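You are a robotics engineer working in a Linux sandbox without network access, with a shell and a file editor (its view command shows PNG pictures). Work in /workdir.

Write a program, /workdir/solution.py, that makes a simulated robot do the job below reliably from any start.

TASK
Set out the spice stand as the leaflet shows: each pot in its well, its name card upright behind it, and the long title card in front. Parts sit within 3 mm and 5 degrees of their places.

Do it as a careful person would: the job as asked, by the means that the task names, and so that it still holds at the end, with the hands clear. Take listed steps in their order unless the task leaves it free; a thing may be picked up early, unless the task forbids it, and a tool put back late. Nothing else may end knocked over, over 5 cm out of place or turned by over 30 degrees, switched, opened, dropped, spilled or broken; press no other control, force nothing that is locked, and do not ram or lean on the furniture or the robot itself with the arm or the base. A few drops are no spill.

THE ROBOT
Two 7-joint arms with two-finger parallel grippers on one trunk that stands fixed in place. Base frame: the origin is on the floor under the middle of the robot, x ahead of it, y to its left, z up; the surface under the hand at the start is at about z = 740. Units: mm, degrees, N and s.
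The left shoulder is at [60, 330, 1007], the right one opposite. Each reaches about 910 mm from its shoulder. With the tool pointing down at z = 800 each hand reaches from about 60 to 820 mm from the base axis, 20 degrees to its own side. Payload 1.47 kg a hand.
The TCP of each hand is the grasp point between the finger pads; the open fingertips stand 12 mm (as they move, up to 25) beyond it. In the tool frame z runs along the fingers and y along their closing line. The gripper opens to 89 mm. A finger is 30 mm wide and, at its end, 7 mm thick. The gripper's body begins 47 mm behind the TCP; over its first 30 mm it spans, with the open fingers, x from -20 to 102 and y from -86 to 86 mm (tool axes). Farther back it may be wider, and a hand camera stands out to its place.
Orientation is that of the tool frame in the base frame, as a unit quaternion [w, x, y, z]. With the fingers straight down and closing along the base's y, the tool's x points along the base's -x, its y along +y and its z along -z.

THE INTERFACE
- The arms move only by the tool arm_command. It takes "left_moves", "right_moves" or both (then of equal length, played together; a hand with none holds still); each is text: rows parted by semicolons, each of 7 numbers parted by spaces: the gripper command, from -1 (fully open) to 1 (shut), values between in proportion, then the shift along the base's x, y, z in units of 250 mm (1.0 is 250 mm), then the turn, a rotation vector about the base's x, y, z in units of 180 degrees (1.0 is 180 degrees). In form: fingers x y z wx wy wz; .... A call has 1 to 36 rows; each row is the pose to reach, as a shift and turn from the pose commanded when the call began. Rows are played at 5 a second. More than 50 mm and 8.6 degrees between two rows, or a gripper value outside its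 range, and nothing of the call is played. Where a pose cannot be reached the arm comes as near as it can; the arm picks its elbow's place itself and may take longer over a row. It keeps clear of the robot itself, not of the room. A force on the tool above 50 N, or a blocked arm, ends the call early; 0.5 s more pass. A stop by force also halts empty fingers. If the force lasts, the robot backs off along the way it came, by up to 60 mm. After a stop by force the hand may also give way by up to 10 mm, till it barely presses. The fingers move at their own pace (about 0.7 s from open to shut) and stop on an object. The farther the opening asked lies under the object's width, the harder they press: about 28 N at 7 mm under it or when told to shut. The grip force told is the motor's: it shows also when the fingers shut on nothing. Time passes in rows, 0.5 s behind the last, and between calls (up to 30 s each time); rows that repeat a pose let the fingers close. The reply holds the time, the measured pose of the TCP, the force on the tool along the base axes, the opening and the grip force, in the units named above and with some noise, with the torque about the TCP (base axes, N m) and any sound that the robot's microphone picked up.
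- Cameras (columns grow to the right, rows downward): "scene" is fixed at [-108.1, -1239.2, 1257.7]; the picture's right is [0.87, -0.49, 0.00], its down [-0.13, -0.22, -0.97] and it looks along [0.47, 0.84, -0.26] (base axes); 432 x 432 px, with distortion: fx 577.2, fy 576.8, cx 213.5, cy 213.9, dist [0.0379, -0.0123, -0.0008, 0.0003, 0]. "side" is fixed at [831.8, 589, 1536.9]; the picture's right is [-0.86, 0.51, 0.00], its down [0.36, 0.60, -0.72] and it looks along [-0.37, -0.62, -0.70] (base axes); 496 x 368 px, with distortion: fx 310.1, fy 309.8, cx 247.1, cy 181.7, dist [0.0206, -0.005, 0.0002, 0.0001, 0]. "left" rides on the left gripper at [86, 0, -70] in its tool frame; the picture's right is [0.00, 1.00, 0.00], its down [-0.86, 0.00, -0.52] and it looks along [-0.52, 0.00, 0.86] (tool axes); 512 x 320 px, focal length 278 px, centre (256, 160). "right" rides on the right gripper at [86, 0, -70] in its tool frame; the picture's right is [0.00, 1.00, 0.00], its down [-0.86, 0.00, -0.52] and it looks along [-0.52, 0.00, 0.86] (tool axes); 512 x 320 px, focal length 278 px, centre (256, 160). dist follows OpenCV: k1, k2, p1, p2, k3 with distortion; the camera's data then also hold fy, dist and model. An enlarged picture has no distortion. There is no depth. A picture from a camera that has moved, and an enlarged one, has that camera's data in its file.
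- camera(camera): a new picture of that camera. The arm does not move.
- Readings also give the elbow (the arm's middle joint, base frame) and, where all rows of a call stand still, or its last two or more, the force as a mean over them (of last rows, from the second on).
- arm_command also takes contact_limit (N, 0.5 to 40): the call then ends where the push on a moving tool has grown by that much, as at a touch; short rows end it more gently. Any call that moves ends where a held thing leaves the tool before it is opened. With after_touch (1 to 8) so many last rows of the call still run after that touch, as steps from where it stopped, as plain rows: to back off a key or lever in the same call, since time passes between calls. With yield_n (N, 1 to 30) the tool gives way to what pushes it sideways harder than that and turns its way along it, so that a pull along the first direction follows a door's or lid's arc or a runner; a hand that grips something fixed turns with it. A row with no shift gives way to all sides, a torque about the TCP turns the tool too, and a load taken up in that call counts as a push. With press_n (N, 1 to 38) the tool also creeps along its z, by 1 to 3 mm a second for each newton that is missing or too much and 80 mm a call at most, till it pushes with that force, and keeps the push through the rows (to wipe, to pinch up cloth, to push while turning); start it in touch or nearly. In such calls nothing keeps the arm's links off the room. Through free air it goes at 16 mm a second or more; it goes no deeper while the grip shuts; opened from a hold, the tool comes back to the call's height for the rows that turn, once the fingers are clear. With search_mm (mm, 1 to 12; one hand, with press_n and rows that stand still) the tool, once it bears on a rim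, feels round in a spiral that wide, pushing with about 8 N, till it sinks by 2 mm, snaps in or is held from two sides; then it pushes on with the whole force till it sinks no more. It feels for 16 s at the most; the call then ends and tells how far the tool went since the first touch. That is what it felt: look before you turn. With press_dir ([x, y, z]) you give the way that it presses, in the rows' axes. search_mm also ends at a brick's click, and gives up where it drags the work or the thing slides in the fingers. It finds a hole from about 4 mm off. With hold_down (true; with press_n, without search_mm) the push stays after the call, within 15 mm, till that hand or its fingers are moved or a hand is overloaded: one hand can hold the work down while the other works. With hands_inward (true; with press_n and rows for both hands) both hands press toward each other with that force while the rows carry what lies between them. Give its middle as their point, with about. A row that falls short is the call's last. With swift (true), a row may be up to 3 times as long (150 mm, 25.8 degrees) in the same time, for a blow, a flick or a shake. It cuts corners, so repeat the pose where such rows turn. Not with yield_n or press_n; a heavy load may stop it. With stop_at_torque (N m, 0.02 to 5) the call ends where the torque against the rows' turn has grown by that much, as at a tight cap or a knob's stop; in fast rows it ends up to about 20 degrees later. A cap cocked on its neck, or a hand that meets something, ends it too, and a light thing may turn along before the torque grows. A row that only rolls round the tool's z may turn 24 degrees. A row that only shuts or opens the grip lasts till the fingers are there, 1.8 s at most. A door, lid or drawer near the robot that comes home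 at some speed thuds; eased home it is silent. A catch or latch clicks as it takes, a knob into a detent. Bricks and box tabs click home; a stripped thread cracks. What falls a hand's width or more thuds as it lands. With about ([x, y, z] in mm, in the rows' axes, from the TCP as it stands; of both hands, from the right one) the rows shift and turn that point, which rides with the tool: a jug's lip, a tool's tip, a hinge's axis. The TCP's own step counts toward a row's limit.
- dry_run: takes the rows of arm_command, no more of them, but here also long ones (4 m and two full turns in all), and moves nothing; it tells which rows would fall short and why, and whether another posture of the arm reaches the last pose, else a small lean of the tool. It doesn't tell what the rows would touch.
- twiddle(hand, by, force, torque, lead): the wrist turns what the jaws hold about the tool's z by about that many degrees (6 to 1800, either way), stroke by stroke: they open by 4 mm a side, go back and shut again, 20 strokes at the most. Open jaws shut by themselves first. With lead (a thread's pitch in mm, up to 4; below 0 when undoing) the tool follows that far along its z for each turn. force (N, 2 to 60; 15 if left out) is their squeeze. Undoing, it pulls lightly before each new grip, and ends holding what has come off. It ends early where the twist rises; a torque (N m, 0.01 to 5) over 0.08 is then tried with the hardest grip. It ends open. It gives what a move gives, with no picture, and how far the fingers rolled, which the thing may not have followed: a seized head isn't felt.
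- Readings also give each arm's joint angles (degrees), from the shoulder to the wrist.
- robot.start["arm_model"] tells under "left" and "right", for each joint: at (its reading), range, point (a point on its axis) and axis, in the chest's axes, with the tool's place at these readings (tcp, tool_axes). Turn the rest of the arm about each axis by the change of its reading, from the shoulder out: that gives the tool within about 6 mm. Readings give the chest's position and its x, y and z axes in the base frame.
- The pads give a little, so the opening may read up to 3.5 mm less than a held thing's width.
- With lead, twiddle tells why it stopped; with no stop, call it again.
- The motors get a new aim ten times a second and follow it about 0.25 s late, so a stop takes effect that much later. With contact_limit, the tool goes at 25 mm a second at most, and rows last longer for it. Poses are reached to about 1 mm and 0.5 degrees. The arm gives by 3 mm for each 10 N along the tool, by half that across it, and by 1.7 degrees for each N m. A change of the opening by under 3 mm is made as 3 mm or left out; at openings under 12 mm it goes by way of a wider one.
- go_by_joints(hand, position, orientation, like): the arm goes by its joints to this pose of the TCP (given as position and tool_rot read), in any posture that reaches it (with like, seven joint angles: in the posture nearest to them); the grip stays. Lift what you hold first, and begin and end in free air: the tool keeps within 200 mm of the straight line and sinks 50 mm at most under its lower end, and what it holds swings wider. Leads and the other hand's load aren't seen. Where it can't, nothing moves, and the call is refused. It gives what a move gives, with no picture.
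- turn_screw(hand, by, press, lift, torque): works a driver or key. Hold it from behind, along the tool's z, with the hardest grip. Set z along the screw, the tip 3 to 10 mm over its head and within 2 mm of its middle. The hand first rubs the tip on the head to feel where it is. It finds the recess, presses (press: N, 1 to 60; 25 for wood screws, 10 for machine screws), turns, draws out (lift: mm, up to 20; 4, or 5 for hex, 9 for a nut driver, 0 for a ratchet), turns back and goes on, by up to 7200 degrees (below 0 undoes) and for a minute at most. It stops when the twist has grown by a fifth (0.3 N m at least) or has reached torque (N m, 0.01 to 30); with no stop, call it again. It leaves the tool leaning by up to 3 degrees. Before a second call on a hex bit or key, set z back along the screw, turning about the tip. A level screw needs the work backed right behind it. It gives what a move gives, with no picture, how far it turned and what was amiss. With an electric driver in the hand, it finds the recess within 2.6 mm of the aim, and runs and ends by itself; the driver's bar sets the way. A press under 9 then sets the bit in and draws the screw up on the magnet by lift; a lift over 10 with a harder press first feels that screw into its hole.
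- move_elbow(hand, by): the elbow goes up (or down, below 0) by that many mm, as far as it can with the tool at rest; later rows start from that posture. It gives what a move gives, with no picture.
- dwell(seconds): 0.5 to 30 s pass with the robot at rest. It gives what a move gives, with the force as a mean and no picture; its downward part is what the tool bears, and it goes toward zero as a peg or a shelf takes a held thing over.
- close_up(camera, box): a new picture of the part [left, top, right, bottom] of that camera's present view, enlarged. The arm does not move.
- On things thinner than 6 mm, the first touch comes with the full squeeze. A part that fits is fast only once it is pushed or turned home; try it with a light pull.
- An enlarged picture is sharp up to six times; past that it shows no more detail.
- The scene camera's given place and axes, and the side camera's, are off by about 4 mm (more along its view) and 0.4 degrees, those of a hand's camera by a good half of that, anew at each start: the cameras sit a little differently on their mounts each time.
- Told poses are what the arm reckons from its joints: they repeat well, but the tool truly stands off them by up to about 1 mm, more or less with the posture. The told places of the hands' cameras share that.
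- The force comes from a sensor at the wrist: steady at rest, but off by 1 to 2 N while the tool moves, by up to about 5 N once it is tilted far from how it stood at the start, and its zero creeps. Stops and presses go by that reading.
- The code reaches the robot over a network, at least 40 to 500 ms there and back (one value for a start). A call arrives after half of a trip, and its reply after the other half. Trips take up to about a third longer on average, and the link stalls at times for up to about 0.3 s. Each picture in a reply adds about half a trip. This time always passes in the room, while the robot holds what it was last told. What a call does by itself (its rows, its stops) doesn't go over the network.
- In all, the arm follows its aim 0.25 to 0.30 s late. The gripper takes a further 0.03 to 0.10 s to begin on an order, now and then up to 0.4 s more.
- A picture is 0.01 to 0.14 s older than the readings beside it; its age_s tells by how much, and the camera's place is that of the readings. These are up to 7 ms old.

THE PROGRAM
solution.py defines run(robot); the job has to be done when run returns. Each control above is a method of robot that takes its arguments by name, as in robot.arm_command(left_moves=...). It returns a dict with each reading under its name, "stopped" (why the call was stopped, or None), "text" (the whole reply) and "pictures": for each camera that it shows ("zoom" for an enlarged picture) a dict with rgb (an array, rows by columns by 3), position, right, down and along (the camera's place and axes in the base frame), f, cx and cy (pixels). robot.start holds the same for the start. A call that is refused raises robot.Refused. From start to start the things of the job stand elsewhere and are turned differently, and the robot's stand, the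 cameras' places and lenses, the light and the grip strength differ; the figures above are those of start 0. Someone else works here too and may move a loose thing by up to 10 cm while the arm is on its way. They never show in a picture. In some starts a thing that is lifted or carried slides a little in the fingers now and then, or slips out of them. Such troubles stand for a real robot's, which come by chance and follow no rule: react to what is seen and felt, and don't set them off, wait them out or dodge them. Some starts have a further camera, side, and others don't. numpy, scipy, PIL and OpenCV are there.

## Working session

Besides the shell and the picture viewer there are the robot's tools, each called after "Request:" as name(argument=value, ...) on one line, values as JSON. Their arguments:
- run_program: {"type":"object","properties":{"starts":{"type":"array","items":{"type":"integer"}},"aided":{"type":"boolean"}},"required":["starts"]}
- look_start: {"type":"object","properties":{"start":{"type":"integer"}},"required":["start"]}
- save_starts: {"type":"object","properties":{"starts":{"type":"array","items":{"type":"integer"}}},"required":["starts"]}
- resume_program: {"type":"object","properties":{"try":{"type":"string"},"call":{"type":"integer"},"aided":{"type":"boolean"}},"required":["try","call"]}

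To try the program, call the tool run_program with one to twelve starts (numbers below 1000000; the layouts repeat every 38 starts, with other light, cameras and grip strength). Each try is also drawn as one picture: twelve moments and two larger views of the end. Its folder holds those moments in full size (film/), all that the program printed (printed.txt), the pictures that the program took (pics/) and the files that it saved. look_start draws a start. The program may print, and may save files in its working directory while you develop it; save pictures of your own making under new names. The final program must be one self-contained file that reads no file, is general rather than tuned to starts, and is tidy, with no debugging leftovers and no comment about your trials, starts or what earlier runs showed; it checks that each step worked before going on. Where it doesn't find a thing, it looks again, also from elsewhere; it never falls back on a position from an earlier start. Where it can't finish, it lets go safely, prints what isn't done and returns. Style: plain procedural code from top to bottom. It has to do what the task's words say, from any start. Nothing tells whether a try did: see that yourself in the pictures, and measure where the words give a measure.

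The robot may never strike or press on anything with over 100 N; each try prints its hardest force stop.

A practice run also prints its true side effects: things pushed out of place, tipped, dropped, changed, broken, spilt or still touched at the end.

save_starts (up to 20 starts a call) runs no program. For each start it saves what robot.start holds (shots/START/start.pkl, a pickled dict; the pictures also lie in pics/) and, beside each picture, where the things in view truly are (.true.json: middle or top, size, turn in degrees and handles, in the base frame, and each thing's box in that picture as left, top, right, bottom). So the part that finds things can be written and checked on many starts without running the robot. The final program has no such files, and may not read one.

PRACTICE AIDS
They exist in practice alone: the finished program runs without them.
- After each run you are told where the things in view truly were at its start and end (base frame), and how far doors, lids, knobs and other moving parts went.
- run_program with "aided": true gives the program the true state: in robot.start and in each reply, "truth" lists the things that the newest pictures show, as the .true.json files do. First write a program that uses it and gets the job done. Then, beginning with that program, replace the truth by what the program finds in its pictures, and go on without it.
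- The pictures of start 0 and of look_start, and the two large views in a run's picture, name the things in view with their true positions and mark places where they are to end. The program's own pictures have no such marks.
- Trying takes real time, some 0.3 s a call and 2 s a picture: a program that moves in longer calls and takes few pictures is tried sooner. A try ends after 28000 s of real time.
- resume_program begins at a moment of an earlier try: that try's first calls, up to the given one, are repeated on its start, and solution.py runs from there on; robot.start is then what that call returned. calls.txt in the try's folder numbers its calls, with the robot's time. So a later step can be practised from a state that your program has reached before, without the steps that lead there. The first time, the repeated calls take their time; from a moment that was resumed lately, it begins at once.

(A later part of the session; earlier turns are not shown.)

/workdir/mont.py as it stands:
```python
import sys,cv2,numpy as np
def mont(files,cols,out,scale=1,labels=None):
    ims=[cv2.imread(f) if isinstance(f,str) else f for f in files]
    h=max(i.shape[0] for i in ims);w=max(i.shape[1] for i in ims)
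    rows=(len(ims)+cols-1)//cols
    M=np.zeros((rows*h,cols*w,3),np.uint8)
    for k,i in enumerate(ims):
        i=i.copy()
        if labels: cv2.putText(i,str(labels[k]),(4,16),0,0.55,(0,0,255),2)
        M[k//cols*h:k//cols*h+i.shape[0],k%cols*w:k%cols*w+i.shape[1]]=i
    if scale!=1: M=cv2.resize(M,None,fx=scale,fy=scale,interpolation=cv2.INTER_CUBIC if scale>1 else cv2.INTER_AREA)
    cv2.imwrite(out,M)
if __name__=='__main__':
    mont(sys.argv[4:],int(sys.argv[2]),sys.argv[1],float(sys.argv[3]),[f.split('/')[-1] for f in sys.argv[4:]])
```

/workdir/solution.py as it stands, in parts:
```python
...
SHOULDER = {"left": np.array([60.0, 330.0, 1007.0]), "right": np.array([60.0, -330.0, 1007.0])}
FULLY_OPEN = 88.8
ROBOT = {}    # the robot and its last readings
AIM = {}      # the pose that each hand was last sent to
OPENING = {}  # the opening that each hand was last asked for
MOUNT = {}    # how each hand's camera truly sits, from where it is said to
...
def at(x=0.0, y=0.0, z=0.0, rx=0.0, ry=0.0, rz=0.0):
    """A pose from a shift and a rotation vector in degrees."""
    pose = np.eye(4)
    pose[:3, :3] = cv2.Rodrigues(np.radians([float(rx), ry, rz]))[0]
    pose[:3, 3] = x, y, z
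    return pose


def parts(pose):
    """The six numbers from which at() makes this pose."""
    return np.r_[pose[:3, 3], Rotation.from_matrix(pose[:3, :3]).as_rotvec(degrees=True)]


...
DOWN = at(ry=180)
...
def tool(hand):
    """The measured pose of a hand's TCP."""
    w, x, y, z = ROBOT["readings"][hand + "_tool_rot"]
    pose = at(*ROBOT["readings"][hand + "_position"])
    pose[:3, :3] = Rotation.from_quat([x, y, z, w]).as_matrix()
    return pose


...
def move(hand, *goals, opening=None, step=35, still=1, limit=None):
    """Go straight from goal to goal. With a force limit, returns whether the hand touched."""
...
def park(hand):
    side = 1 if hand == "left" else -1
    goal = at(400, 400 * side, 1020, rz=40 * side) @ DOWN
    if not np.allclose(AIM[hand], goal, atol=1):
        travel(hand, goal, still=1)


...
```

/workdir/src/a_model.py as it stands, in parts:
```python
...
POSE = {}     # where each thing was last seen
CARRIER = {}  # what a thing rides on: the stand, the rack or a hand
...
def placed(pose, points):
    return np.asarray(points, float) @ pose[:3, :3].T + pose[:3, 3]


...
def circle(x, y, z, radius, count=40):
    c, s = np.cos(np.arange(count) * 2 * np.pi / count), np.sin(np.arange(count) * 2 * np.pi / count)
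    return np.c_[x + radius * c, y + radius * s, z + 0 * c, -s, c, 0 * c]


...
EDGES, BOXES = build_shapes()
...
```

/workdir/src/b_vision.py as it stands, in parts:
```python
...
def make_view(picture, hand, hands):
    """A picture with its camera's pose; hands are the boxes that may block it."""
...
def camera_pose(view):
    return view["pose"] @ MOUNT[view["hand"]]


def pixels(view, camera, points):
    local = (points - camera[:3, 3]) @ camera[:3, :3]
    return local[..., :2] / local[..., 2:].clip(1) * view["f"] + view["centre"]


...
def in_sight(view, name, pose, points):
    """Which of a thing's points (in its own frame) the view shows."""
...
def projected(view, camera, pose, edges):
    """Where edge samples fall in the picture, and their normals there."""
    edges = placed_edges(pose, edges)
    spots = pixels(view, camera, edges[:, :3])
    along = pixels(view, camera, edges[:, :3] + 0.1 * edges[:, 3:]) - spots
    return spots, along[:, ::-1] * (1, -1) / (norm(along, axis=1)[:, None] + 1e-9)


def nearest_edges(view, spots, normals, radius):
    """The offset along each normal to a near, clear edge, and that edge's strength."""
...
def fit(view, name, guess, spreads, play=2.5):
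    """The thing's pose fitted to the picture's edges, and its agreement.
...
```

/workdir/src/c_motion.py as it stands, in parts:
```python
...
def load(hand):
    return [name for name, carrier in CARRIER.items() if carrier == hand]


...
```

```bash
cd /workdir && cut -c1-170 runs/011_start0/log.txt; tail -3 runs/011_start0/calls.txt | cut -c1-600
```

```text
   2.2   mv l [ 400.  400. 1020.] e [-0.2  0.4  0.5] 0.3 sl 272 roll 28 w 88.7 F [ 0. -0. -0.] elb 1287  
  11.5   mv r [ 401. -400. 1020.] e [-0.5  0.4 -0.3] 0.3 sl 271 roll 331 w 88.7 F [ 0. -0.  0.] elb 1291  
  14.9   mv l [ 530.   20. 1025.] e [ 0.4 -0.2  0.1] 0.2 sl 138 roll 33 w 88.7 F [ 0. -0.  0.] elb 1288  
  14.9   fit v1 stand [624.6   3.7 740.    0.    0.  -86.4] q 0.91
  20.7   mv l [625.   4. 929.] e [-0.1 -0.1 -0.1] 0.2 sl 48 roll 110 w 88.7 F [ 0. -0. -0.] elb 1198  
  26.8   mv l [625.   4. 929.] e [-0.2  0.  -0.3] 0.1 sl 48 roll 295 w 88.7 F [ 0. -0.  0.] elb 1180  
  26.8   fit v1 stand [625.1   3.7 739.    0.    0.1 -86.3] q 0.92
  26.8   fit v2 stand [626.4   3.2 739.6  -0.1   0.1 -86.3] q 0.91
  26.8   fit v3 stand [625.5   5.6 739.9   0.1   0.1 -86.4] q 0.92
  26.8 MOUNT left [ 0.7   0.9   0.15 -0.06 -0.   -0.06]
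  35.5   mv l [ 514.  208. 1025.] e [-0.  -0.2 -0.3] 0.2 sl 217 roll 35 w 88.7 F [ 0. -0.  0.] elb 1303  
  35.5   fit v4 pot board [639.7 264.2 740.    0.    0.   97.2] q 0.67
  35.5 POTS missing [] {'salt': [618.0, 305.0, 752.0], 'pepp': [565.0, 214.0, 752.0], 'suma': [713.0, 316.0, 752.0], 'papr': [644.0, 224.0, 752.0], 'turm': [555.0, 295.0,
  38.7   mv l [ 400.  399. 1020.] e [ 0.3 -0.9 -0.1] 0.4 sl 273 roll 28 w 88.7 F [ 0. -0.  0.] elb 1269  
  42.1   mv r [ 507.    4. 1025.] e [-0.1  0.1 -0.4] 0.1 sl 141 roll 322 w 88.7 F [ 0.  0. -0.] elb 1289  
  42.1   fit v5 stand [623.9   5.4 740.    0.    0.  -86.2] q 0.92
  47.9   mv r [624.   5. 929.] e [-0.3  0.2 -0.2] 0.2 sl 45 roll 249 w 88.7 F [ 0. -0.  0.] elb 1197  
  54.0   mv r [624.   5. 929.] e [ 0.2 -0.3  0.1] 0.3 sl 45 roll 64 w 88.7 F [ 0. -0. -0.] elb 1186  
  54.0   fit v5 stand [624.1   5.4 739.8   0.1  -0.  -86.2] q 0.92
  54.0   fit v6 stand [626.2   7.4 740.7   0.   -0.  -86.2] q 0.90
  54.0   fit v7 stand [626.7   2.8 740.6   0.2   0.1 -86.1] q 0.90
  54.0 MOUNT right [-0.17  1.99  1.71  0.06  0.01  0.  ]
  62.9   mv r [ 514. -224. 1025.] e [ 0.1  0.3 -0.4] 0.2 sl 221 roll 326 w 88.7 F [0. 0. 0.] elb 1304  
  62.9   fit v8 rack [ 628.1 -265.4  740.    -0.    -0.   -93.5] q 0.84
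  62.9 PULL [-44.9   -2.99   0.  ]
  69.7   mv r [ 400. -400. 1020.] e [ 0.  -0.  -0.3] 0.1 sl 272 roll 331 w 88.7 F [1. 0. 0.] elb 1281  
  73.5   mv l [586. -35. 844.] e [-0.3 -0.4  0.2] 0.4 sl 78 roll 38 w 44.5 F [ 0. -0. -0.] elb 1188  
  73.5   fit v9 stand [621.7  11.7 740.    0.    0.  -88.5] q 0.21
  76.2   mv l [ 508.    5. 1025.] e [-0.6 -0.5  0. ] 0.2 sl 146 roll 36 w 88.7 F [ 0. -0.  0.] elb 1290  
  76.2   fit v10 stand [531.1  21.1 740.   -0.   -0.  -90.4] q 0.92
  76.2 PULL [0. 0. 0.]
  76.2 PART salt pot
  84.0   mv l [618. 305. 864.] e [-0.7 -0.7 -0.5] 0.2 sl 167 roll 53 w 59.9 F [-0. -0. -0.] elb 1245  
  84.0   fit v11 salt pot d [0.3 0.3 0.  0.  0.  0. ] q 0.80
  85.9   mv l [618. 304. 830.] e [-0.2 -0.8 -0.3] 0.2 sl 173 roll 53 w 59.9 F [ 0. -0.  0.] elb 1235  
  88.1   mv l [616. 305. 829.] e [0.5 1.3 0.5] 0.3 sl 177 roll 54 w 59.9 F [ 0. -0.  0.] elb 1237  
  89.4   mv l [618. 304. 830.] e [-0.2 -0.9 -0.5] 0.2 sl 173 roll 53 w 59.9 F [ 0. -0. -0.] elb 1236  
  92.0   mv l [617. 305. 793.] e [-0.1  0.6  0.6] 0.2 sl 179 roll 54 w 59.9 F [ 0. -0.  0.] elb 1222  
  92.0   lower short -0.6
  93.4   mv l [617. 305. 794.] e [0. 0. 0.] 0.0 sl 179 roll 54 w 44.5 F [ 0. -0.  0.] elb 1222  
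  94.7   mv l [618. 305. 809.] e [-0.1 -0.1  0.1] 0.4 sl 177 roll 54 w 44.5 F [ 0. -0. -1.] elb 1227  
  95.8   mv l [617. 305. 841.] e [ 0.3  0.7 -0.4] 0.4 sl 174 roll 53 w 44.5 F [-0. -0. -1.] elb 1240  
  98.8   mv l [572.  95. 867.] e [0.  1.  0.3] 0.2 sl 160 roll 65 w 44.5 F [ 0. -0. -1.] elb 1246  
  98.8   fit v12 stand [531.4  21.3 740.   -0.   -0.  -90.5] q 0.93
  98.8   fit v12 salt pot d [ 2.   0.1  0.2 -0.  -2.5 -0. ] q 0.66
  98.8 HELD salt pot [ 2.01  0.09  0.19 -0.03 -2.48 -0.  ]
 100.8   mv l [572.  95. 841.] e [0.1 0.7 0.5] 0.4 sl 158 roll 65 w 44.5 F [ 0. -0. -1.] elb 1235  
 102.1   mv l [573.  94. 842.] e [-0.3 -0.3 -0.2] 0.4 sl 157 roll 65 w 44.5 F [ 0. -0. -1.] elb 1235  
 103.5   mv l [573.  95. 842.] e [-0.4 -0.1  0. ] 0.5 sl 159 roll 64 w 44.5 F [ 0. -0. -1.] elb 1237  
 105.9   mv l [574.  95. 826.] e [-0.6 -0.3 -0.8] 0.4 sl 160 roll 64 w 44.5 F [3. 0. 1.] elb 1232  
 105.9   lower short 0.8
 107.3   mv l [572.  94. 825.] e [0. 0. 0.] 0.0 sl 161 roll 64 w 59.6 F [ 0. -0.  0.] elb 1232  
 108.4   mv l [572.  94. 853.] e [ 0.9  0.5 -0.2] 0.4 sl 157 roll 64 w 59.6 F [ 0. -0. -0.] elb 1241  
 110.2   mv l [572.  94. 893.] e [ 0.5  0.1 -0.4] 0.4 sl 148 roll 64 w 59.6 F [ 0. -0. -0.] elb 1251  
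 110.2   fit v13 stand [531.7  21.3 740.   -0.   -0.  -90.4] q 0.94
 110.2   fit v13 salt pot d [-0.6  0.3 -0.7 -0.4 -0.7 -0. ] q 0.88
 110.2 SITS salt pot True [  0.2  -0.7  -0.7   0.5  -0.8 130. ]
 110.2 PART pepper pot
 113.0   mv l [564. 213. 864.] e [ 0.5  0.2 -0.6] 0.3 sl 204 roll 64 w 59.6 F [ 0. -0.  0.] elb 1268  
 113.0   fit v14 pepper pot d [ 0.4 -0.   0.   0.   0.   0. ] q 0.61
 115.8   mv l [ 447.  193. 1025.] e [ 0.7 -0.3 -0.3] 0.4 sl 266 roll 29 w 88.4 F [ 0. -0.  0.] elb 1286  
 115.8 POTS missing [] {'salt': [574.0, 95.0, 782.0], 'pepp': [565.0, 214.0, 752.0], 'suma': [713.0, 315.0, 752.0], 'papr': [644.0, 224.0, 752.0], 'turm': [554.0, 295.0, 
 119.3   mv l [563. 213. 863.] e [0.9 0.5 0.5] 0.3 sl 205 roll 64 w 60.5 F [-0. -0.  0.] elb 1266  
 119.3   fit v16 pepper pot d [ 0.5 -0.   0.   0.   0.   0. ] q 0.65
 121.2   mv l [564. 214. 830.] e [0.1 0.7 0.1] 0.3 sl 210 roll 64 w 60.5 F [ 0. -0.  0.] elb 1255  
 122.6   mv l [565. 213. 830.] e [ 0.3 -0.7  0.2] 0.4 sl 210 roll 64 w 60.5 F [-0. -0.  0.] elb 1255  
 124.0   mv l [564. 214. 831.] e [ 0.1  0.6 -1.2] 0.5 sl 212 roll 64 w 60.5 F [-0. -0.  0.] elb 1257  
 126.5   mv l [565. 213. 793.] e [-0.3 -0.4  1.1] 0.1 sl 214 roll 64 w 60.5 F [ 0. -0.  0.] elb 1242  
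 126.5   lower short -1.1
 127.9   mv l [565. 213. 793.] e [0. 0. 0.] 0.0 sl 214 roll 64 w 44.8 F [ 0. -0.  0.] elb 1242  
 129.3   mv l [565. 213. 808.] e [-0.3 -0.5  0.8] 0.2 sl 213 roll 64 w 44.8 F [ 0. -0. -1.] elb 1245  
 130.8   mv l [565. 213. 881.] e [ 0.2 -0.1  0.3] 0.2 sl 200 roll 64 w 44.8 F [ 0. -0. -1.] elb 1271  
 133.0   mv l [574.  20. 880.] e [-0.5 -0.5  0.6] 0.2 sl 117 roll 71 w 44.8 F [ 0. -0. -0.] elb 1223  
 134.4   mv l [574.  20. 867.] e [-0.3 -0.2  0.4] 0.2 sl 120 roll 71 w 44.8 F [ 0. -0. -1.] elb 1220  
 134.4   fit v17 stand [531.2  21.7 740.   -0.   -0.  -90.4] q 0.89
 134.4   fit v17 pepper pot d [ 2.3 -0.2 -0.3 -0.1 -2.7  0. ] q 0.60
 134.4 HELD pepper pot [ 2.32 -0.16 -0.33 -0.05 -2.66  0.  ]
 136.4   mv l [573.  20. 840.] e [-0.4 -0.5  1.1] 0.2 sl 122 roll 71 w 44.8 F [-0. -0. -0.] elb 1214  
 137.7   mv l [572.  20. 842.] e [-0.1  0.1 -0.4] 0.5 sl 120 roll 71 w 44.5 F [ 0. -0. -1.] elb 1212  
 139.1   mv l [572.  20. 842.] e [ 0.1 -0.1 -0.2] 0.4 sl 123 roll 71 w 44.5 F [-0. -0. -0.] elb 1215  
 141.5   mv l [573.  20. 825.] e [-0.2  0.  -0.6] 0.4 sl 125 roll 71 w 44.5 F [2. 1. 0.] elb 1208  
 141.5   lower short 0.6
 142.8   mv l [572.  20. 825.] e [0. 0. 0.] 0.0 sl 125 roll 71 w 59.6 F [-0. -0.  0.] elb 1208  
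 144.0   mv l [572.  20. 853.] e [ 0.3  0.3 -0.2] 0.5 sl 122 roll 71 w 59.6 F [ 0. -0.  0.] elb 1218  
 145.8   mv l [572.  21. 893.] e [-0.2  0.3 -0.1] 0.4 sl 113 roll 71 w 59.6 F [-0. -0. -0.] elb 1228  
 145.8   fit v18 stand [531.2  21.4 740.   -0.   -0.  -90.4] q 0.89
 145.8   fit v18 pepper pot d [-0.6 -0.3  2.  -0.2 -2.4 -0. ] q 0.71
 145.8 SITS pepper pot True [  0.7  -0.3   2.    2.6  -1.5 130. ]
 145.8 PART sumac pot
 149.7   mv l [713. 314. 864.] e [0.2 0.  0. ] 0.4 sl 70 roll 72 w 59.6 F [-0. -0.  0.] elb 1171  
 149.7   fit v19 sumac pot d [0.9 0.  0.  0.  0.  0. ] q 0.78
 151.5   mv l [713. 315. 830.] e [-0.4  0.4  0.3] 0.4 sl 74 roll 72 w 59.6 F [-0. -0.  0.] elb 1160  
 152.9   mv l [714. 314. 830.] e [ 0.5 -0.3 -0.3] 0.4 sl 72 roll 73 w 59.6 F [-0. -0.  0.] elb 1158  
 154.3   mv l [714. 314. 830.] e [-0.3 -0.2 -0. ] 0.3 sl 73 roll 72 w 59.6 F [-0. -0.  0.] elb 1160  
 156.8   mv l [713. 314. 794.] e [ 0.1  0.3 -0.4] 0.4 sl 76 roll 72 w 59.6 F [-0. -0.  0.] elb 1146  
 156.8   lower short 0.3
 158.2   mv l [713. 314. 795.] e [0. 0. 0.] 0.0 sl 76 roll 72 w 44.5 F [ 0. -0.  1.] elb 1146  
 159.6   mv l [714. 314. 808.] e [ 0.1 -0.2  0.4] 0.4 sl 74 roll 72 w 44.5 F [-0. -0. -1.] elb 1150  
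 161.4   mv l [713. 314. 880.] e [0.4 0.8 0.4] 0.4 sl 65 roll 72 w 44.5 F [-0. -0. -1.] elb 1176  
 165.2   mv l [572. -53. 881.] e [-0.1  0.  -0. ] 0.4 sl 79 roll 66 w 44.5 F [-0. -0. -0.] elb 1197  
 166.5   mv l [571. -53. 869.] e [-0.   0.6 -0.2] 0.2 sl 83 roll 66 w 44.5 F [-0. -0. -1.] elb 1195  
 166.5   fit v20 stand [531.4  21.5 740.   -0.   -0.  -90.5] q 0.88
 166.5   fit v20 sumac pot d [ 2.1  0.3  0.6  0.1 -2.6 -0. ] q 0.67
 166.5 HELD sumac pot [ 2.08  0.25  0.61  0.07 -2.64  0.  ]
 168.5   mv l [571. -53. 842.] e [ 0.5  0.6 -0. ] 0.3 sl 83 roll 66 w 44.5 F [-0. -0. -1.] elb 1186  
 169.9   mv l [572. -54. 842.] e [-0.1 -0.5  0.2] 0.4 sl 82 roll 66 w 44.5 F [-0. -0. -1.] elb 1184  
 171.3   mv l [572. -54. 843.] e [-0.3 -0.4 -0.6] 0.3 sl 82 roll 66 w 44.5 F [-0. -0. -1.] elb 1185  
 173.6   mv l [572. -53. 826.] e [-0.4  0.6 -0.9] 0.3 sl 86 roll 66 w 44.5 F [-0.  0.  3.] elb 1182  
 173.6   lower short 0.9
 175.0   mv l [572. -53. 826.] e [0. 0. 0.] 0.0 sl 86 roll 66 w 59.6 F [-0. -0.  0.] elb 1182  
 176.2   mv l [571. -53. 854.] e [ 0.3  0.2 -0.1] 0.4 sl 82 roll 66 w 59.6 F [-0. -0.  0.] elb 1190  
 177.9   mv l [571. -53. 893.] e [0.1 0.6 0.6] 0.3 sl 75 roll 66 w 59.6 F [-0. -0.  0.] elb 1200  
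 177.9   fit v21 stand [531.3  21.4 740.   -0.   -0.  -90.5] q 0.87
 177.9   fit v21 sumac pot d [-0.   0.2  0.2 -0.3 -0.4  0. ] q 0.87
 177.9 SITS sumac pot True [ -0.2  -0.2   0.2   0.2  -0.5 120. ]
 177.9 PART salt card
 184.4   mv l [550. 169. 971.] e [-0.2 -0.   0.5] 0.6 sl 34 roll 211 w 88.4 F [-0.  0. -0.] elb 1170  
 187.7   mv r [ 624. -339.  887.] e [0.5 0.1 0.3] 0.3 sl 145 roll 269 w 13.7 F [0. 0. 0.] elb 1248  
 187.7   fit v22 rack [ 627.9 -265.7  740.    -0.    -0.   -93.5] q 0.88
 189.7   mv r [ 624. -340.  853.] e [-0.2  0.5 -0.1] 0.1 sl 152 roll 270 w 13.7 F [ 0.  1. -0.] elb 1240  
 191.1   mv r [ 623. -339.  853.] e [ 0.3 -0.4 -0.1] 0.2 sl 153 roll 270 w 13.7 F [ 0.  0. -0.] elb 1241  
 192.4   mv r [ 623. -339.  853.] e [ 0.2 -0.1 -0. ] 0.3 sl 154 roll 270 w 13.7 F [ 1.  0. -0.] elb 1241  
 195.0   mv r [ 623. -340.  816.] e [-0.1 -0.3  0.3] 0.3 sl 159 roll 271 w 13.7 F [0. 0. 0.] elb 1230  
 195.0   lower short -0.3
 196.4   mv r [ 623. -340.  816.] e [0. 0. 0.] 0.0 sl 159 roll 271 w 2.3 F [0. 0. 0.] elb 1230  
 197.7   mv r [ 623. -340.  832.] e [-0.2 -0.2 -0. ] 0.3 sl 157 roll 270 w 2.3 F [ 0.  0. -0.] elb 1234  
 199.2   mv r [ 623. -340.  896.] e [-0.3 -0.1 -0. ] 0.2 sl 143 roll 269 w 2.3 F [ 0.  0. -1.] elb 1251  
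Traceback (most recent call last):
  File "solution.py", line 1019, in run
    _run(robot)
    ~~~~^^^^^^^
  File "solution.py", line 967, in run
    set_part(name)
    ~~~~~~~~^^^^^^
  File "solution.py", line 981, in g
    r = f(*a, **k)
  File "solution.py", line 945, in set_part
    seat_part(name, take(name))
    ~~~~~~~~~^^^^^^^^^^^^^^^^^^
  File "solution.py", line 900, in seat_part
    travel(hand, eased(hand, seating(name, seat, HOVER)))
    ~~~~~~^^^^^^^^^^^^^^^^^^^^^^^^^^^^^^^^^^^^^^^^^^^^^^^
  File "solution.py", line 488, in travel
    move(hand, last, opening=opening, step=25 if load(hand) else 40, still=still if last[2, 3] < goal[2, 3] + 1 else 0)
    ~~~~^^^^^^^^^^^^^^^^^^^^^^^^^^^^^^^^^^^^^^^^^^^^^^^^^^^^^^^^^^^^^^^^^^^^^^^^^^^^^^^^^^^^^^^^^^^^^^^^^^^^^^^^^^^^^^^
  File "solution.py", line 981, in g
    r = f(*a, **k)
  File "solution.py", line 454, in move
    raise Trouble("the %s arm was stopped: %s" % (hand, stopped or "it fell short"))
<run_path>.Trouble: the right arm was stopped: it fell short
99 197.7 s arm_command
100 199.2 s arm_command
101 203.4 s arm_command
```

```bash
cd /workdir && cat src/[a-e]_*.py > solution.py && cat >> solution.py <<'E'

def run(robot):
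    np.set_printoptions(precision=2, suppress=True, linewidth=200)
    ROBOT.update(robot=robot, readings=robot.start)
    for hand in SHOULDER:
        AIM[hand], OPENING[hand], MOUNT[hand] = tool(hand), FULLY_OPEN, at()
    h='right'
    park('left'); park(h)
    G=at(640,-50,930,rz=-90)@DOWN
    f=open('log.txt','w')
    def rep(s): print(s,(tool(h)-AIM[h])[:3,3],parts(tool(h)@inv(AIM[h]))[3:],file=f)
    move(h,G,still=3); rep('arrive')
    for k in range(3): ROBOT['readings']=robot.dwell(seconds=1); rep('dwell')
    for k in range(5): move(h,still=3); rep('still3')
    for k in range(3): move(h,still=8); rep('still8')
    for k in range(8): move(h,at(y=0.3)@AIM[h],still=3); rep('y+.3')
    for k in range(8): move(h,at(y=-0.3)@AIM[h],still=3); rep('y-.3')
    for k in range(8): move(h,at(z=-2.5)@AIM[h],still=2); rep('z-2.5')
    for k in range(3): move(h,at(z=20)@AIM[h],still=2,step=12); rep('up20');  move(h,at(z=-20)@AIM[h],still=2,step=2.5,limit=4); rep('down20 lim')
    for k in range(3): move(h,at(z=20)@AIM[h],still=2,step=12); rep('up20');  move(h,at(z=-20)@AIM[h],still=2,step=2.5); rep('down20')
    for k in range(3): move(h,at(z=20)@AIM[h],still=0,step=12); rep('up20 s0');  move(h,at(z=-20)@AIM[h],still=0,step=2.5); rep('down20 s0')
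    f.close()
E
```

```text
(no output)
```

Request:
run_program(starts=[0,41], aided=true)

```text
start 0: the program ran to its end; ended at 97 s after 57 calls; force stops 0; side effects: none; picture: runs/012_start0/film.png
truly, at the start (base frame, mm): spice stand middle [627.0, 5.0, 768.0], turned -86.0 degrees; paprika pot middle [646.0, 225.0, 771.0], turned -83.0 degrees; paprika name card middle [704.0, -343.0, 785.0], turned -94.0 degrees; turmeric pot middle [556.0, 296.0, 771.0], turned -83.0 degrees; turmeric name card middle [713.0, -199.0, 785.0], turned -94.0 degrees; oregano pot middle [725.0, 235.0, 771.0], turned -83.0 degrees; oregano name card middle [633.0, -194.0, 785.0], turned -94.0 degrees; salt pot middle [619.0, 306.0, 771.0], turned -83.0 degrees; salt name card middle [624.0, -338.0, 785.0], turned -94.0 degrees; pepper pot middle [566.0, 215.0, 771.0], turned -83.0 degrees; pepper name card middle [708.0, -271.0, 785.0], turned -94.0 degrees; sumac pot middle [715.0, 316.0, 771.0], turned -83.0 degrees; sumac name card middle [629.0, -266.0, 785.0], turned -94.0 degrees; long title card middle [549.0, -261.0, 771.0], turned -94.0 degrees; grey pot board middle [641.0, 265.0, 746.0], turned -83.0 degrees; blue lead middle [556.0, -660.0, 743.0]
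truly, at the end (base frame, mm): spice stand middle [627.0, 5.0, 768.0], turned -86.0 degrees; paprika pot middle [646.0, 225.0, 771.0], turned -83.0 degrees; paprika name card middle [704.0, -343.0, 785.0], turned -94.0 degrees; turmeric pot middle [556.0, 296.0, 771.0], turned -83.0 degrees; turmeric name card middle [713.0, -199.0, 785.0], turned -94.0 degrees; oregano pot middle [725.0, 235.0, 771.0], turned -83.0 degrees; oregano name card middle [633.0, -194.0, 785.0], turned -94.0 degrees; salt pot middle [619.0, 306.0, 771.0], turned -83.0 degrees; salt name card middle [624.0, -338.0, 785.0], turned -94.0 degrees; pepper pot middle [566.0, 215.0, 771.0], turned -83.0 degrees; pepper name card middle [708.0, -271.0, 785.0], turned -94.0 degrees; sumac pot middle [715.0, 316.0, 771.0], turned -83.0 degrees; sumac name card middle [629.0, -266.0, 785.0], turned -94.0 degrees; long title card middle [549.0, -261.0, 771.0], turned -94.0 degrees; spice stand leaflet middle [881.0, -84.0, 873.0], turned -90.0 degrees; grey card board middle [629.0, -266.0, 752.0], turned -94.0 degrees

start 41: the program ran to its end; ended at 103 s after 57 calls; force stops 0; side effects: none; picture: runs/012_start41/film.png
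truly, at the start (base frame, mm): spice stand middle [665.0, -48.0, 768.0], turned -87.0 degrees; paprika pot middle [684.0, 160.0, 771.0], turned 70.0 degrees; paprika name card middle [754.0, -381.0, 785.0], turned -84.0 degrees; turmeric pot middle [610.0, 225.0, 771.0], turned -85.0 degrees; turmeric name card middle [740.0, -238.0, 785.0], turned -84.0 degrees; oregano pot middle [777.0, 158.0, 771.0], turned -85.0 degrees; oregano name card middle [660.0, -246.0, 785.0], turned -84.0 degrees; salt pot middle [681.0, 240.0, 771.0], turned 82.0 degrees; salt name card middle [674.0, -389.0, 785.0], turned -84.0 degrees; pepper pot middle [617.0, 143.0, 771.0], turned -85.0 degrees; pepper name card middle [747.0, -309.0, 785.0], turned -84.0 degrees; sumac pot middle [769.0, 240.0, 771.0], turned -85.0 degrees; sumac name card middle [667.0, -317.0, 785.0], turned -84.0 degrees; long title card middle [588.0, -325.0, 771.0], turned -84.0 degrees; grey card board middle [667.0, -317.0, 752.0], turned -84.0 degrees; red lead middle [606.0, -560.0, 743.0]
truly, at the end (base frame, mm): spice stand middle [665.0, -48.0, 768.0], turned -87.0 degrees; paprika pot middle [684.0, 160.0, 771.0], turned 70.0 degrees; paprika name card middle [754.0, -381.0, 785.0], turned -84.0 degrees; turmeric pot middle [610.0, 225.0, 771.0], turned -85.0 degrees; turmeric name card middle [740.0, -238.0, 785.0], turned -84.0 degrees; oregano pot middle [777.0, 158.0, 771.0], turned -85.0 degrees; oregano name card middle [660.0, -246.0, 785.0], turned -84.0 degrees; salt pot middle [681.0, 240.0, 771.0], turned 82.0 degrees; salt name card middle [674.0, -389.0, 785.0], turned -84.0 degrees; pepper pot middle [617.0, 143.0, 771.0], turned -85.0 degrees; pepper name card middle [747.0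, -309.0, 785.0], turned -84.0 degrees; sumac pot middle [769.0, 240.0, 771.0], turned -85.0 degrees; sumac name card middle [667.0, -317.0, 785.0], turned -84.0 degrees; long title card middle [588.0, -325.0, 771.0], turned -84.0 degrees; grey pot board middle [693.0, 191.0, 746.0], turned -85.0 degrees; spice stand leaflet middle [934.0, -35.0, 873.0], turned -90.0 degrees
```

```bash
cd /workdir && paste <(awk '{printf "%-70s\n",$0}' runs/012_start0/log.txt) runs/012_start41/log.txt
```

```text
arrive [-0.1  0.4 -0.1] [ 0.    0.   -0.16]                           	arrive [-0.3 -0.1  0. ] [ 0.16  0.   -0.16]
dwell [-0.1  0.5 -0.1] [0. 0. 0.]                                     	dwell [-0.3 -0.2 -0.2] [ 0.16  0.   -0.16]
dwell [-0.1  0.5 -0.1] [0. 0. 0.]                                     	dwell [-0.3 -0.2 -0.2] [ 0.16  0.   -0.16]
dwell [-0.1  0.5 -0.1] [0. 0. 0.]                                     	dwell [-0.3 -0.2 -0.2] [ 0.16  0.   -0.16]
still3 [-0.1  0.5 -0.1] [0. 0. 0.]                                    	still3 [-0.3 -0.2 -0.2] [ 0.16  0.   -0.16]
still3 [-0.1  0.5 -0.1] [0. 0. 0.]                                    	still3 [-0.3 -0.2 -0.2] [ 0.16  0.   -0.16]
still3 [-0.1  0.5 -0.1] [0. 0. 0.]                                    	still3 [-0.3 -0.2 -0.2] [ 0.16  0.   -0.16]
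still3 [-0.1  0.5 -0.1] [0. 0. 0.]                                    	still3 [-0.3 -0.2 -0.2] [ 0.16  0.   -0.16]
still3 [-0.1  0.5 -0.1] [0. 0. 0.]                                    	still3 [-0.3 -0.2 -0.2] [ 0.16  0.   -0.16]
still8 [-0.1  0.4 -0.1] [0. 0. 0.]                                    	still8 [-0.3 -0.2 -0.2] [ 0.16  0.   -0.16]
still8 [-0.1  0.5 -0.1] [0. 0. 0.]                                    	still8 [-0.3 -0.2 -0.2] [ 0.16  0.   -0.16]
still8 [-0.1  0.5 -0.1] [0. 0. 0.]                                    	still8 [-0.3 -0.2 -0.2] [ 0.16  0.   -0.16]
y+.3 [-0.1  0.2 -0.1] [0. 0. 0.]                                      	y+.3 [ 0.4  0.1 -0.2] [ 0.16  0.   -0.16]
y+.3 [-0.1 -0.1 -0.1] [0. 0. 0.]                                      	y+.3 [ 0.4 -0.3 -0.2] [ 0.16  0.   -0.16]
y+.3 [0.1 0.3 0. ] [ 0.    0.   -0.16]                                	y+.3 [ 0.3 -0.5 -0.2] [ 0.16  0.   -0.16]
y+.3 [0.1 0.  0. ] [ 0.    0.   -0.16]                                	y+.3 [ 0.3 -0.8 -0.2] [ 0.16  0.   -0.16]
y+.3 [ 0.1 -0.3  0. ] [ 0.    0.   -0.16]                             	y+.3 [0.  0.1 0. ] [ 0.16  0.   -0.16]
y+.3 [ 0.  -0.6  0. ] [ 0.    0.   -0.16]                             	y+.3 [-0.1 -0.2  0. ] [ 0.16  0.   -0.16]
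y+.3 [ 0.   0.5 -0.1] [ 0.    0.   -0.16]                             	y+.3 [-0.1 -0.5  0.1] [ 0.16  0.   -0.16]
y+.3 [ 0.   0.2 -0.1] [ 0.    0.   -0.16]                             	y+.3 [ 0.4 -0.1  0.3] [ 0.16  0.   -0.16]
y-.3 [ 0.   0.5 -0.1] [ 0.    0.   -0.16]                             	y-.3 [0.4 0.2 0.3] [ 0.16  0.   -0.16]
y-.3 [ 0.   0.8 -0.1] [ 0.    0.   -0.16]                             	y-.3 [ 0.1 -0.3  0.1] [ 0.16  0.   -0.16]
y-.3 [ 0.4 -0.4  0.2] [ 0.    0.   -0.16]                             	y-.3 [0.1 0.  0.1] [ 0.16  0.   -0.16]
y-.3 [ 0.4 -0.1  0.2] [ 0.    0.   -0.16]                             	y-.3 [0.1 0.3 0.1] [ 0.16  0.   -0.16]
y-.3 [0.4 0.2 0.1] [ 0.    0.   -0.16]                                	y-.3 [0.1 0.6 0.1] [ 0.16  0.   -0.16]
y-.3 [0.4 0.5 0.2] [ 0.    0.   -0.16]                                	y-.3 [-0.4  0.   0.4] [ 0.16  0.   -0.16]
y-.3 [-0.2  0.2 -0.1] [ 0.    0.   -0.16]                             	y-.3 [-0.4  0.4  0.4] [ 0.16  0.   -0.16]
y-.3 [-0.2  0.5 -0.1] [ 0.    0.   -0.16]                             	y-.3 [0.4 0.3 0.3] [ 0.16  0.   -0.16]
z-2.5 [0.  0.4 0.5] [ 0.    0.   -0.16]                               	z-2.5 [0.4 0.1 0.7] [ 0.16  0.   -0.16]
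z-2.5 [-0.1  0.4 -0.2] [ 0.    0.   -0.16]                            	z-2.5 [0.5 0.2 0.1] [ 0.16  0.   -0.16]
z-2.5 [-0.3  0.2  0.6] [ 0.    0.   -0.16]                            	z-2.5 [-0.3  0.4 -0.2] [ 0.16  0.   -0.16]
z-2.5 [ 0.   0.5 -0.2] [ 0.    0.   -0.16]                            	z-2.5 [-0.3  0.4  0.4] [ 0.16  0.   -0.16]
z-2.5 [0.1 0.3 0.6] [ 0.    0.   -0.16]                               	z-2.5 [-0.1  0.4 -0.1] [ 0.16  0.   -0.16]
z-2.5 [ 0.   0.2 -0.3] [ 0.    0.   -0.16]                            	z-2.5 [ 0.  -0.3 -0.3] [ 0.16  0.   -0.16]
z-2.5 [0.1 0.3 0.2] [ 0.    0.   -0.16]                               	z-2.5 [ 0.  -0.4  0.2] [ 0.16  0.   -0.16]
z-2.5 [0.3 0.3 0.5] [ 0.    0.   -0.16]                               	z-2.5 [-0.1 -0.3 -0.3] [ 0.16  0.   -0.16]
up20 [0.1 0.3 0.7] [ 0.    0.   -0.16]                                	up20 [ 0.1 -0.1  0.2] [ 0.16  0.   -0.16]
down20 lim [0.  0.2 0.1] [ 0.    0.   -0.16]                          	down20 lim [0.  0.1 0.1] [ 0.16  0.   -0.16]
up20 [0.  0.1 0.1] [ 0.    0.   -0.16]                                	up20 [-0.4 -0.2  0.5] [ 0.16  0.   -0.16]
down20 lim [ 0.   0.4 -0.1] [ 0.    0.   -0.16]                       	down20 lim [ 0.   0.  -0.2] [ 0.16  0.   -0.16]
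up20 [0.  0.3 0.5] [ 0.    0.   -0.16]                                	up20 [-0.3 -0.1  0.3] [ 0.16  0.   -0.16]
down20 lim [0.2 0.4 0.2] [ 0.    0.   -0.16]                          	down20 lim [0.3 0.3 0.3] [ 0.16  0.   -0.16]
up20 [0.3 0.6 0.5] [ 0.    0.   -0.16]                                	up20 [-0.5 -0.6  0.4] [ 0.16  0.   -0.16]
down20 [-0.3  0.   0.1] [ 0.    0.   -0.16]                           	down20 [0.  0.3 0. ] [ 0.16  0.   -0.16]
up20 [ 0.2  0.3 -0.1] [ 0.    0.   -0.16]                             	up20 [0.  0.2 0. ] [ 0.16  0.   -0.16]
down20 [ 0.1  0.2 -0.1] [ 0.    0.   -0.16]                           	down20 [ 0.4 -0.3 -0.2] [ 0.16  0.   -0.16]
up20 [-0.2  0.2  0.5] [ 0.    0.   -0.16]                             	up20 [ 0.3 -0.3  0.6] [ 0.16  0.   -0.16]
down20 [0.1 0.4 0.2] [ 0.    0.   -0.16]                              	down20 [0.  0.4 0.1] [ 0.16  0.   -0.16]
up20 s0 [0.2 0.1 0.6] [ 0.16  0.   -0.16]                             	up20 s0 [-0.3 -0.4  0.1] [ 0.16  0.   -0.16]
down20 s0 [0.2 0.  0.4] [ 0.    0.   -0.16]                           	down20 s0 [0.3 0.2 0.5] [ 0.16  0.   -0.08]
up20 s0 [ 0.1 -0.1  0.3] [ 0.16  0.   -0.16]                          	up20 s0 [-0.2 -0.4  0.1] [ 0.24 -0.08 -0.08]
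down20 s0 [-0.1  0.  -0.2] [ 0.    0.16 -0.16]                        	down20 s0 [-0.3 -0.1 -0.6] [ 0.16  0.   -0.08]
up20 s0 [-0.1 -0.1  0.1] [ 0.16  0.   -0.16]                          	up20 s0 [-0.2  0.2  0.5] [ 0.24 -0.08 -0.08]
down20 s0 [ 0.   0.1 -0.4] [ 0.    0.16 -0.16]                        	down20 s0 [0.4 0.4 0.6] [ 0.16  0.   -0.08]
```

```bash
cd /workdir && cat > dv.py <<'E'
import pickle,glob,time,sys
for f in sorted(glob.glob('/workdir/src/[a-e]_*.py')): exec(open(f).read())
from mont import mont
np.set_printoptions(precision=2,suppress=True,linewidth=170)
def lv(run,n):
    d=pickle.load(open('/workdir/runs/%s/v%03d.pkl'%(run,n),'rb')); p=d['picture']; p['rgb']=cv2.imdecode(p['png'],1)[:,:,::-1]
    for D,k in((POSE,'POSE'),(MOUNT,'MOUNT'),(CARRIER,'CARRIER')): D.clear(); D.update(d[k])
    v=make_view(p,d['hand'],d['hands']); v['rgb']=p['rgb']; v['tools']=d['tools']; return v
def draw(v,names=(),sc=2,r=12):
    im=cv2.resize(np.ascontiguousarray(v['rgb'][:,:,::-1]),None,fx=sc,fy=sc,interpolation=cv2.INTER_CUBIC)
    for n in names:
        n,T=(n,POSE[n]) if isinstance(n,str) else n
        e=EDGES[n][in_sight(v,n,T,EDGES[n][:,:3])]
        for x,y in pixels(v,camera_pose(v),placed(T,e[:,:3])): cv2.circle(im,(int((x*sc-0.5)*16),int((y*sc-0.5)*16)),r,(0,255,0) if n in('stand','rack') else (255,0,255),-1,cv2.LINE_AA,4)
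    return im
if __name__=='__main__':
    run=sys.argv[1]; sc=float(sys.argv[2]); ims=[]; ns=[int(a) for a in sys.argv[3:] if a.isdigit()]
    for n in ns:
        v=lv(run,n); ims.append(draw(v,[] if 'raw' in sys.argv else list(POSE),sc))
    mont(ims,max(1,int(1600/512/sc)),'/workdir/v/a.png',1,ns)
E
python3 - <<'E'
from dv import *
ims=[]
for n,name in((11,'salt pot'),(12,'salt pot'),(16,'pepper pot'),(17,'pepper pot'),(19,'sumac pot'),(20,'sumac pot')):
    v=lv('011_start0',n); im=draw(v,[name],3,14); ims.append(im[150:850,430:1100])
mont(ims,3,'v/a.png',0.8)
E
```

```text
(no output)
```

View /workdir/v/a.png

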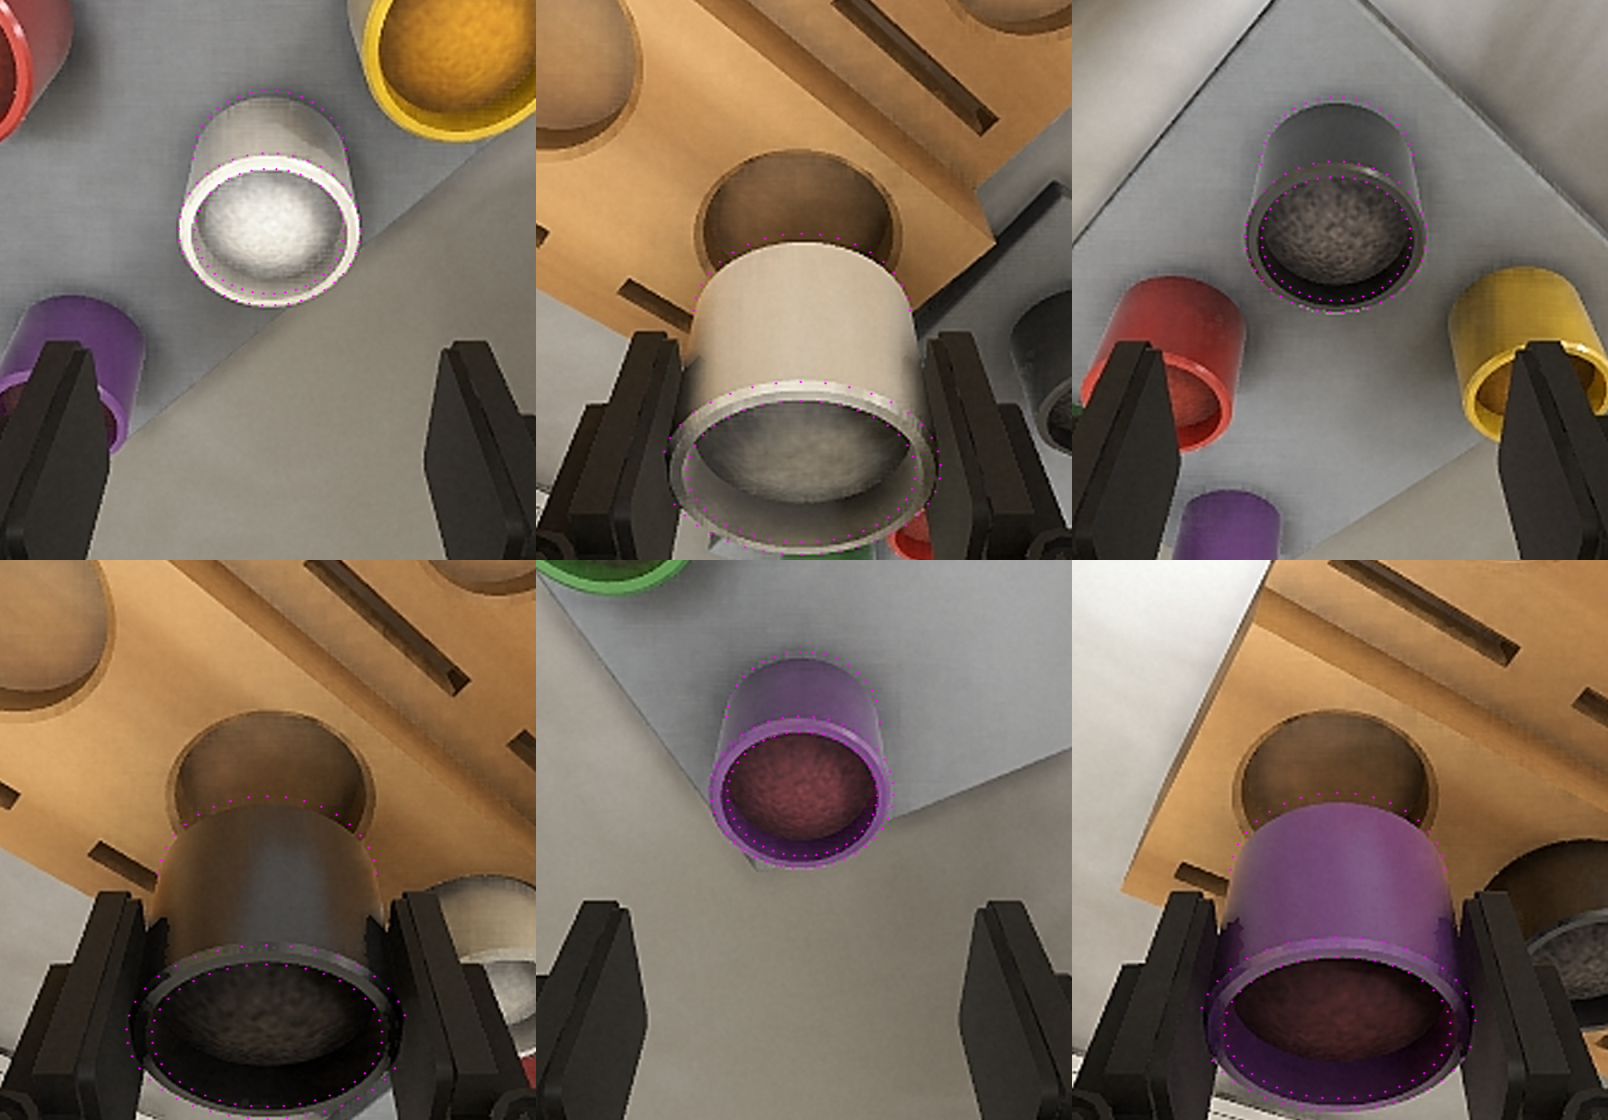

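```bash
cd /workdir && cat > t4.py <<'E'
from dv import *
import dv
S=[(11,'salt pot'),(12,'salt pot'),(13,'salt pot'),(14,'pepper pot'),(17,'pepper pot'),(18,'pepper pot'),(19,'sumac pot'),(20,'sumac pot'),(21,'sumac pot'),(11,'turmeric pot'),(16,'paprika pot'),(4,None)][:-1]
def ev(ro,zo,ri,zb,show=False):
    tot=[]
    for n,name in S:
        v=V[n]; POSE.clear(); POSE.update(PP[n])
        EDGES[name]=np.vstack([circle(0,0,zo,ro),circle(0,0,38,ri),circle(0,0,zb,22.3)])
        T,q=fit(v,name,POSE[name],(5,5,0,0,0,0)); tot.append(q)
        if show:
            T2,q2=fit(v,name,T,(5,5,5,5,5,0)); 
            e=EDGES[name]; ok=in_sight(v,name,T,e[:,:3]); sp,nr=projected(v,camera_pose(v),T,e); off,st=nearest_edges(v,sp,nr,2.5)
            print(n,name,round(q,2),parts(inv(POSE[name])@T)[:2],parts(inv(T)@T2)[:5],round(q2,2),[np.median(off[k:k+40][ok[k:k+40]]).round(2) for k in(0,40,80)])
    return np.mean(tot)
V={};PP={}
for n,_ in S: V[n]=lv('011_start0',n); PP[n]=dict(POSE)
x=np.array([22.3,37.5,19.2,2.5]); 
for it in range(2):
  for k in range(4):
    c=[x+d*np.eye(4)[k] for d in np.arange(-0.9,0.91,0.3)/(it+1)]; r=[ev(*y) for y in c]; x=c[int(np.argmax(r))]; print(k,x,np.round(r,3))
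ev(*x,show=True)
E
python3 t4.py
```

```text
0 [22.3 37.5 19.2  2.5] [0.89 0.86 0.87 0.9  0.9  0.88 0.84]
1 [22.3 36.9 19.2  2.5] [0.9  0.91 0.91 0.9  0.89 0.87 0.84]
2 [22.3 36.9 19.5  2.5] [0.7  0.79 0.87 0.91 0.91 0.9  0.82]
3 [22.3 36.9 19.5  2.2] [0.91 0.91 0.91 0.91 0.91 0.9  0.89]
0 [22.45 36.9  19.5   2.2 ] [0.89 0.9  0.91 0.91 0.92 0.91 0.9 ]
1 [22.45 36.9  19.5   2.2 ] [0.91 0.91 0.91 0.92 0.92 0.91 0.91]
2 [22.45 36.9  19.5   2.2 ] [0.89 0.91 0.91 0.92 0.91 0.9  0.89]
3 [22.45 36.9  19.5   1.9 ] [0.92 0.92 0.92 0.92 0.92 0.91 0.91]
11 salt pot 0.96 [0.72 0.83] [-0.17 -0.1   0.11 -0.1   0.25] 0.96 [np.float64(-0.08), np.float64(0.12), np.float64(-0.13)]
12 salt pot 0.9 [0.69 0.19] [-0.71  0.06  0.44  0.08  0.34] 0.91 [np.float64(-0.03), np.float64(-0.09), np.float64(-0.55)]
13 salt pot 0.97 [-0.58  0.45] [ 0.08 -0.06 -0.13 -0.1  -0.01] 0.97 [np.float64(-0.07), np.float64(0.12), np.float64(nan)]
14 pepper pot 0.88 [0.65 0.37] [-0.33 -0.02  0.09  0.03  0.52] 0.89 [np.float64(-0.01), np.float64(0.05), np.float64(-0.16)]
17 pepper pot 0.81 [ 0.32 -0.04] [-0.09  0.13 -0.1   0.25  0.28] 0.8 [np.float64(0.2), np.float64(0.19), np.float64(-0.21)]
18 pepper pot 0.93 [-1.11 -0.03] [-0.08 -0.28 -0.11 -0.44  0.2 ] 0.94 [np.float64(-0.03), np.float64(0.08), np.float64(nan)]
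19 sumac pot 0.9 [1.08 0.66] [-0.07 -0.29  0.04 -0.46  0.1 ] 0.91 [np.float64(0.05), np.float64(0.14), np.float64(-0.37)]
20 sumac pot 0.88 [1.09 0.2 ] [-0.81  0.08  0.55  0.15  0.29] 0.89 [np.float64(-0.09), np.float64(-0.07), np.float64(-0.66)]
21 sumac pot 0.96 [0.36 0.4 ] [ 0.28 -0.41 -0.34 -0.63 -0.12] 0.96 [np.float64(-0.17), np.float64(0.15), np.float64(nan)]
11 turmeric pot 0.96 [0.46 0.69] [-0.05 -0.14 -0.02 -0.28  0.09] 0.96 [np.float64(-0.02), np.float64(0.15), np.float64(-0.16)]
16 paprika pot 0.92 [0.84 0.4 ] [-0.38  0.31 -0.03  0.61  0.53] 0.94 [np.float64(0.1), np.float64(0.12), np.float64(-0.13)]
numpy/_core/fromnumeric.py:3860: RuntimeWarning: Mean of empty slice.
  return _methods._mean(a, axis=axis, dtype=dtype,
numpy/_core/_methods.py:144: RuntimeWarning: invalid value encountered in scalar divide
  ret = ret.dtype.type(ret / rcount)
```

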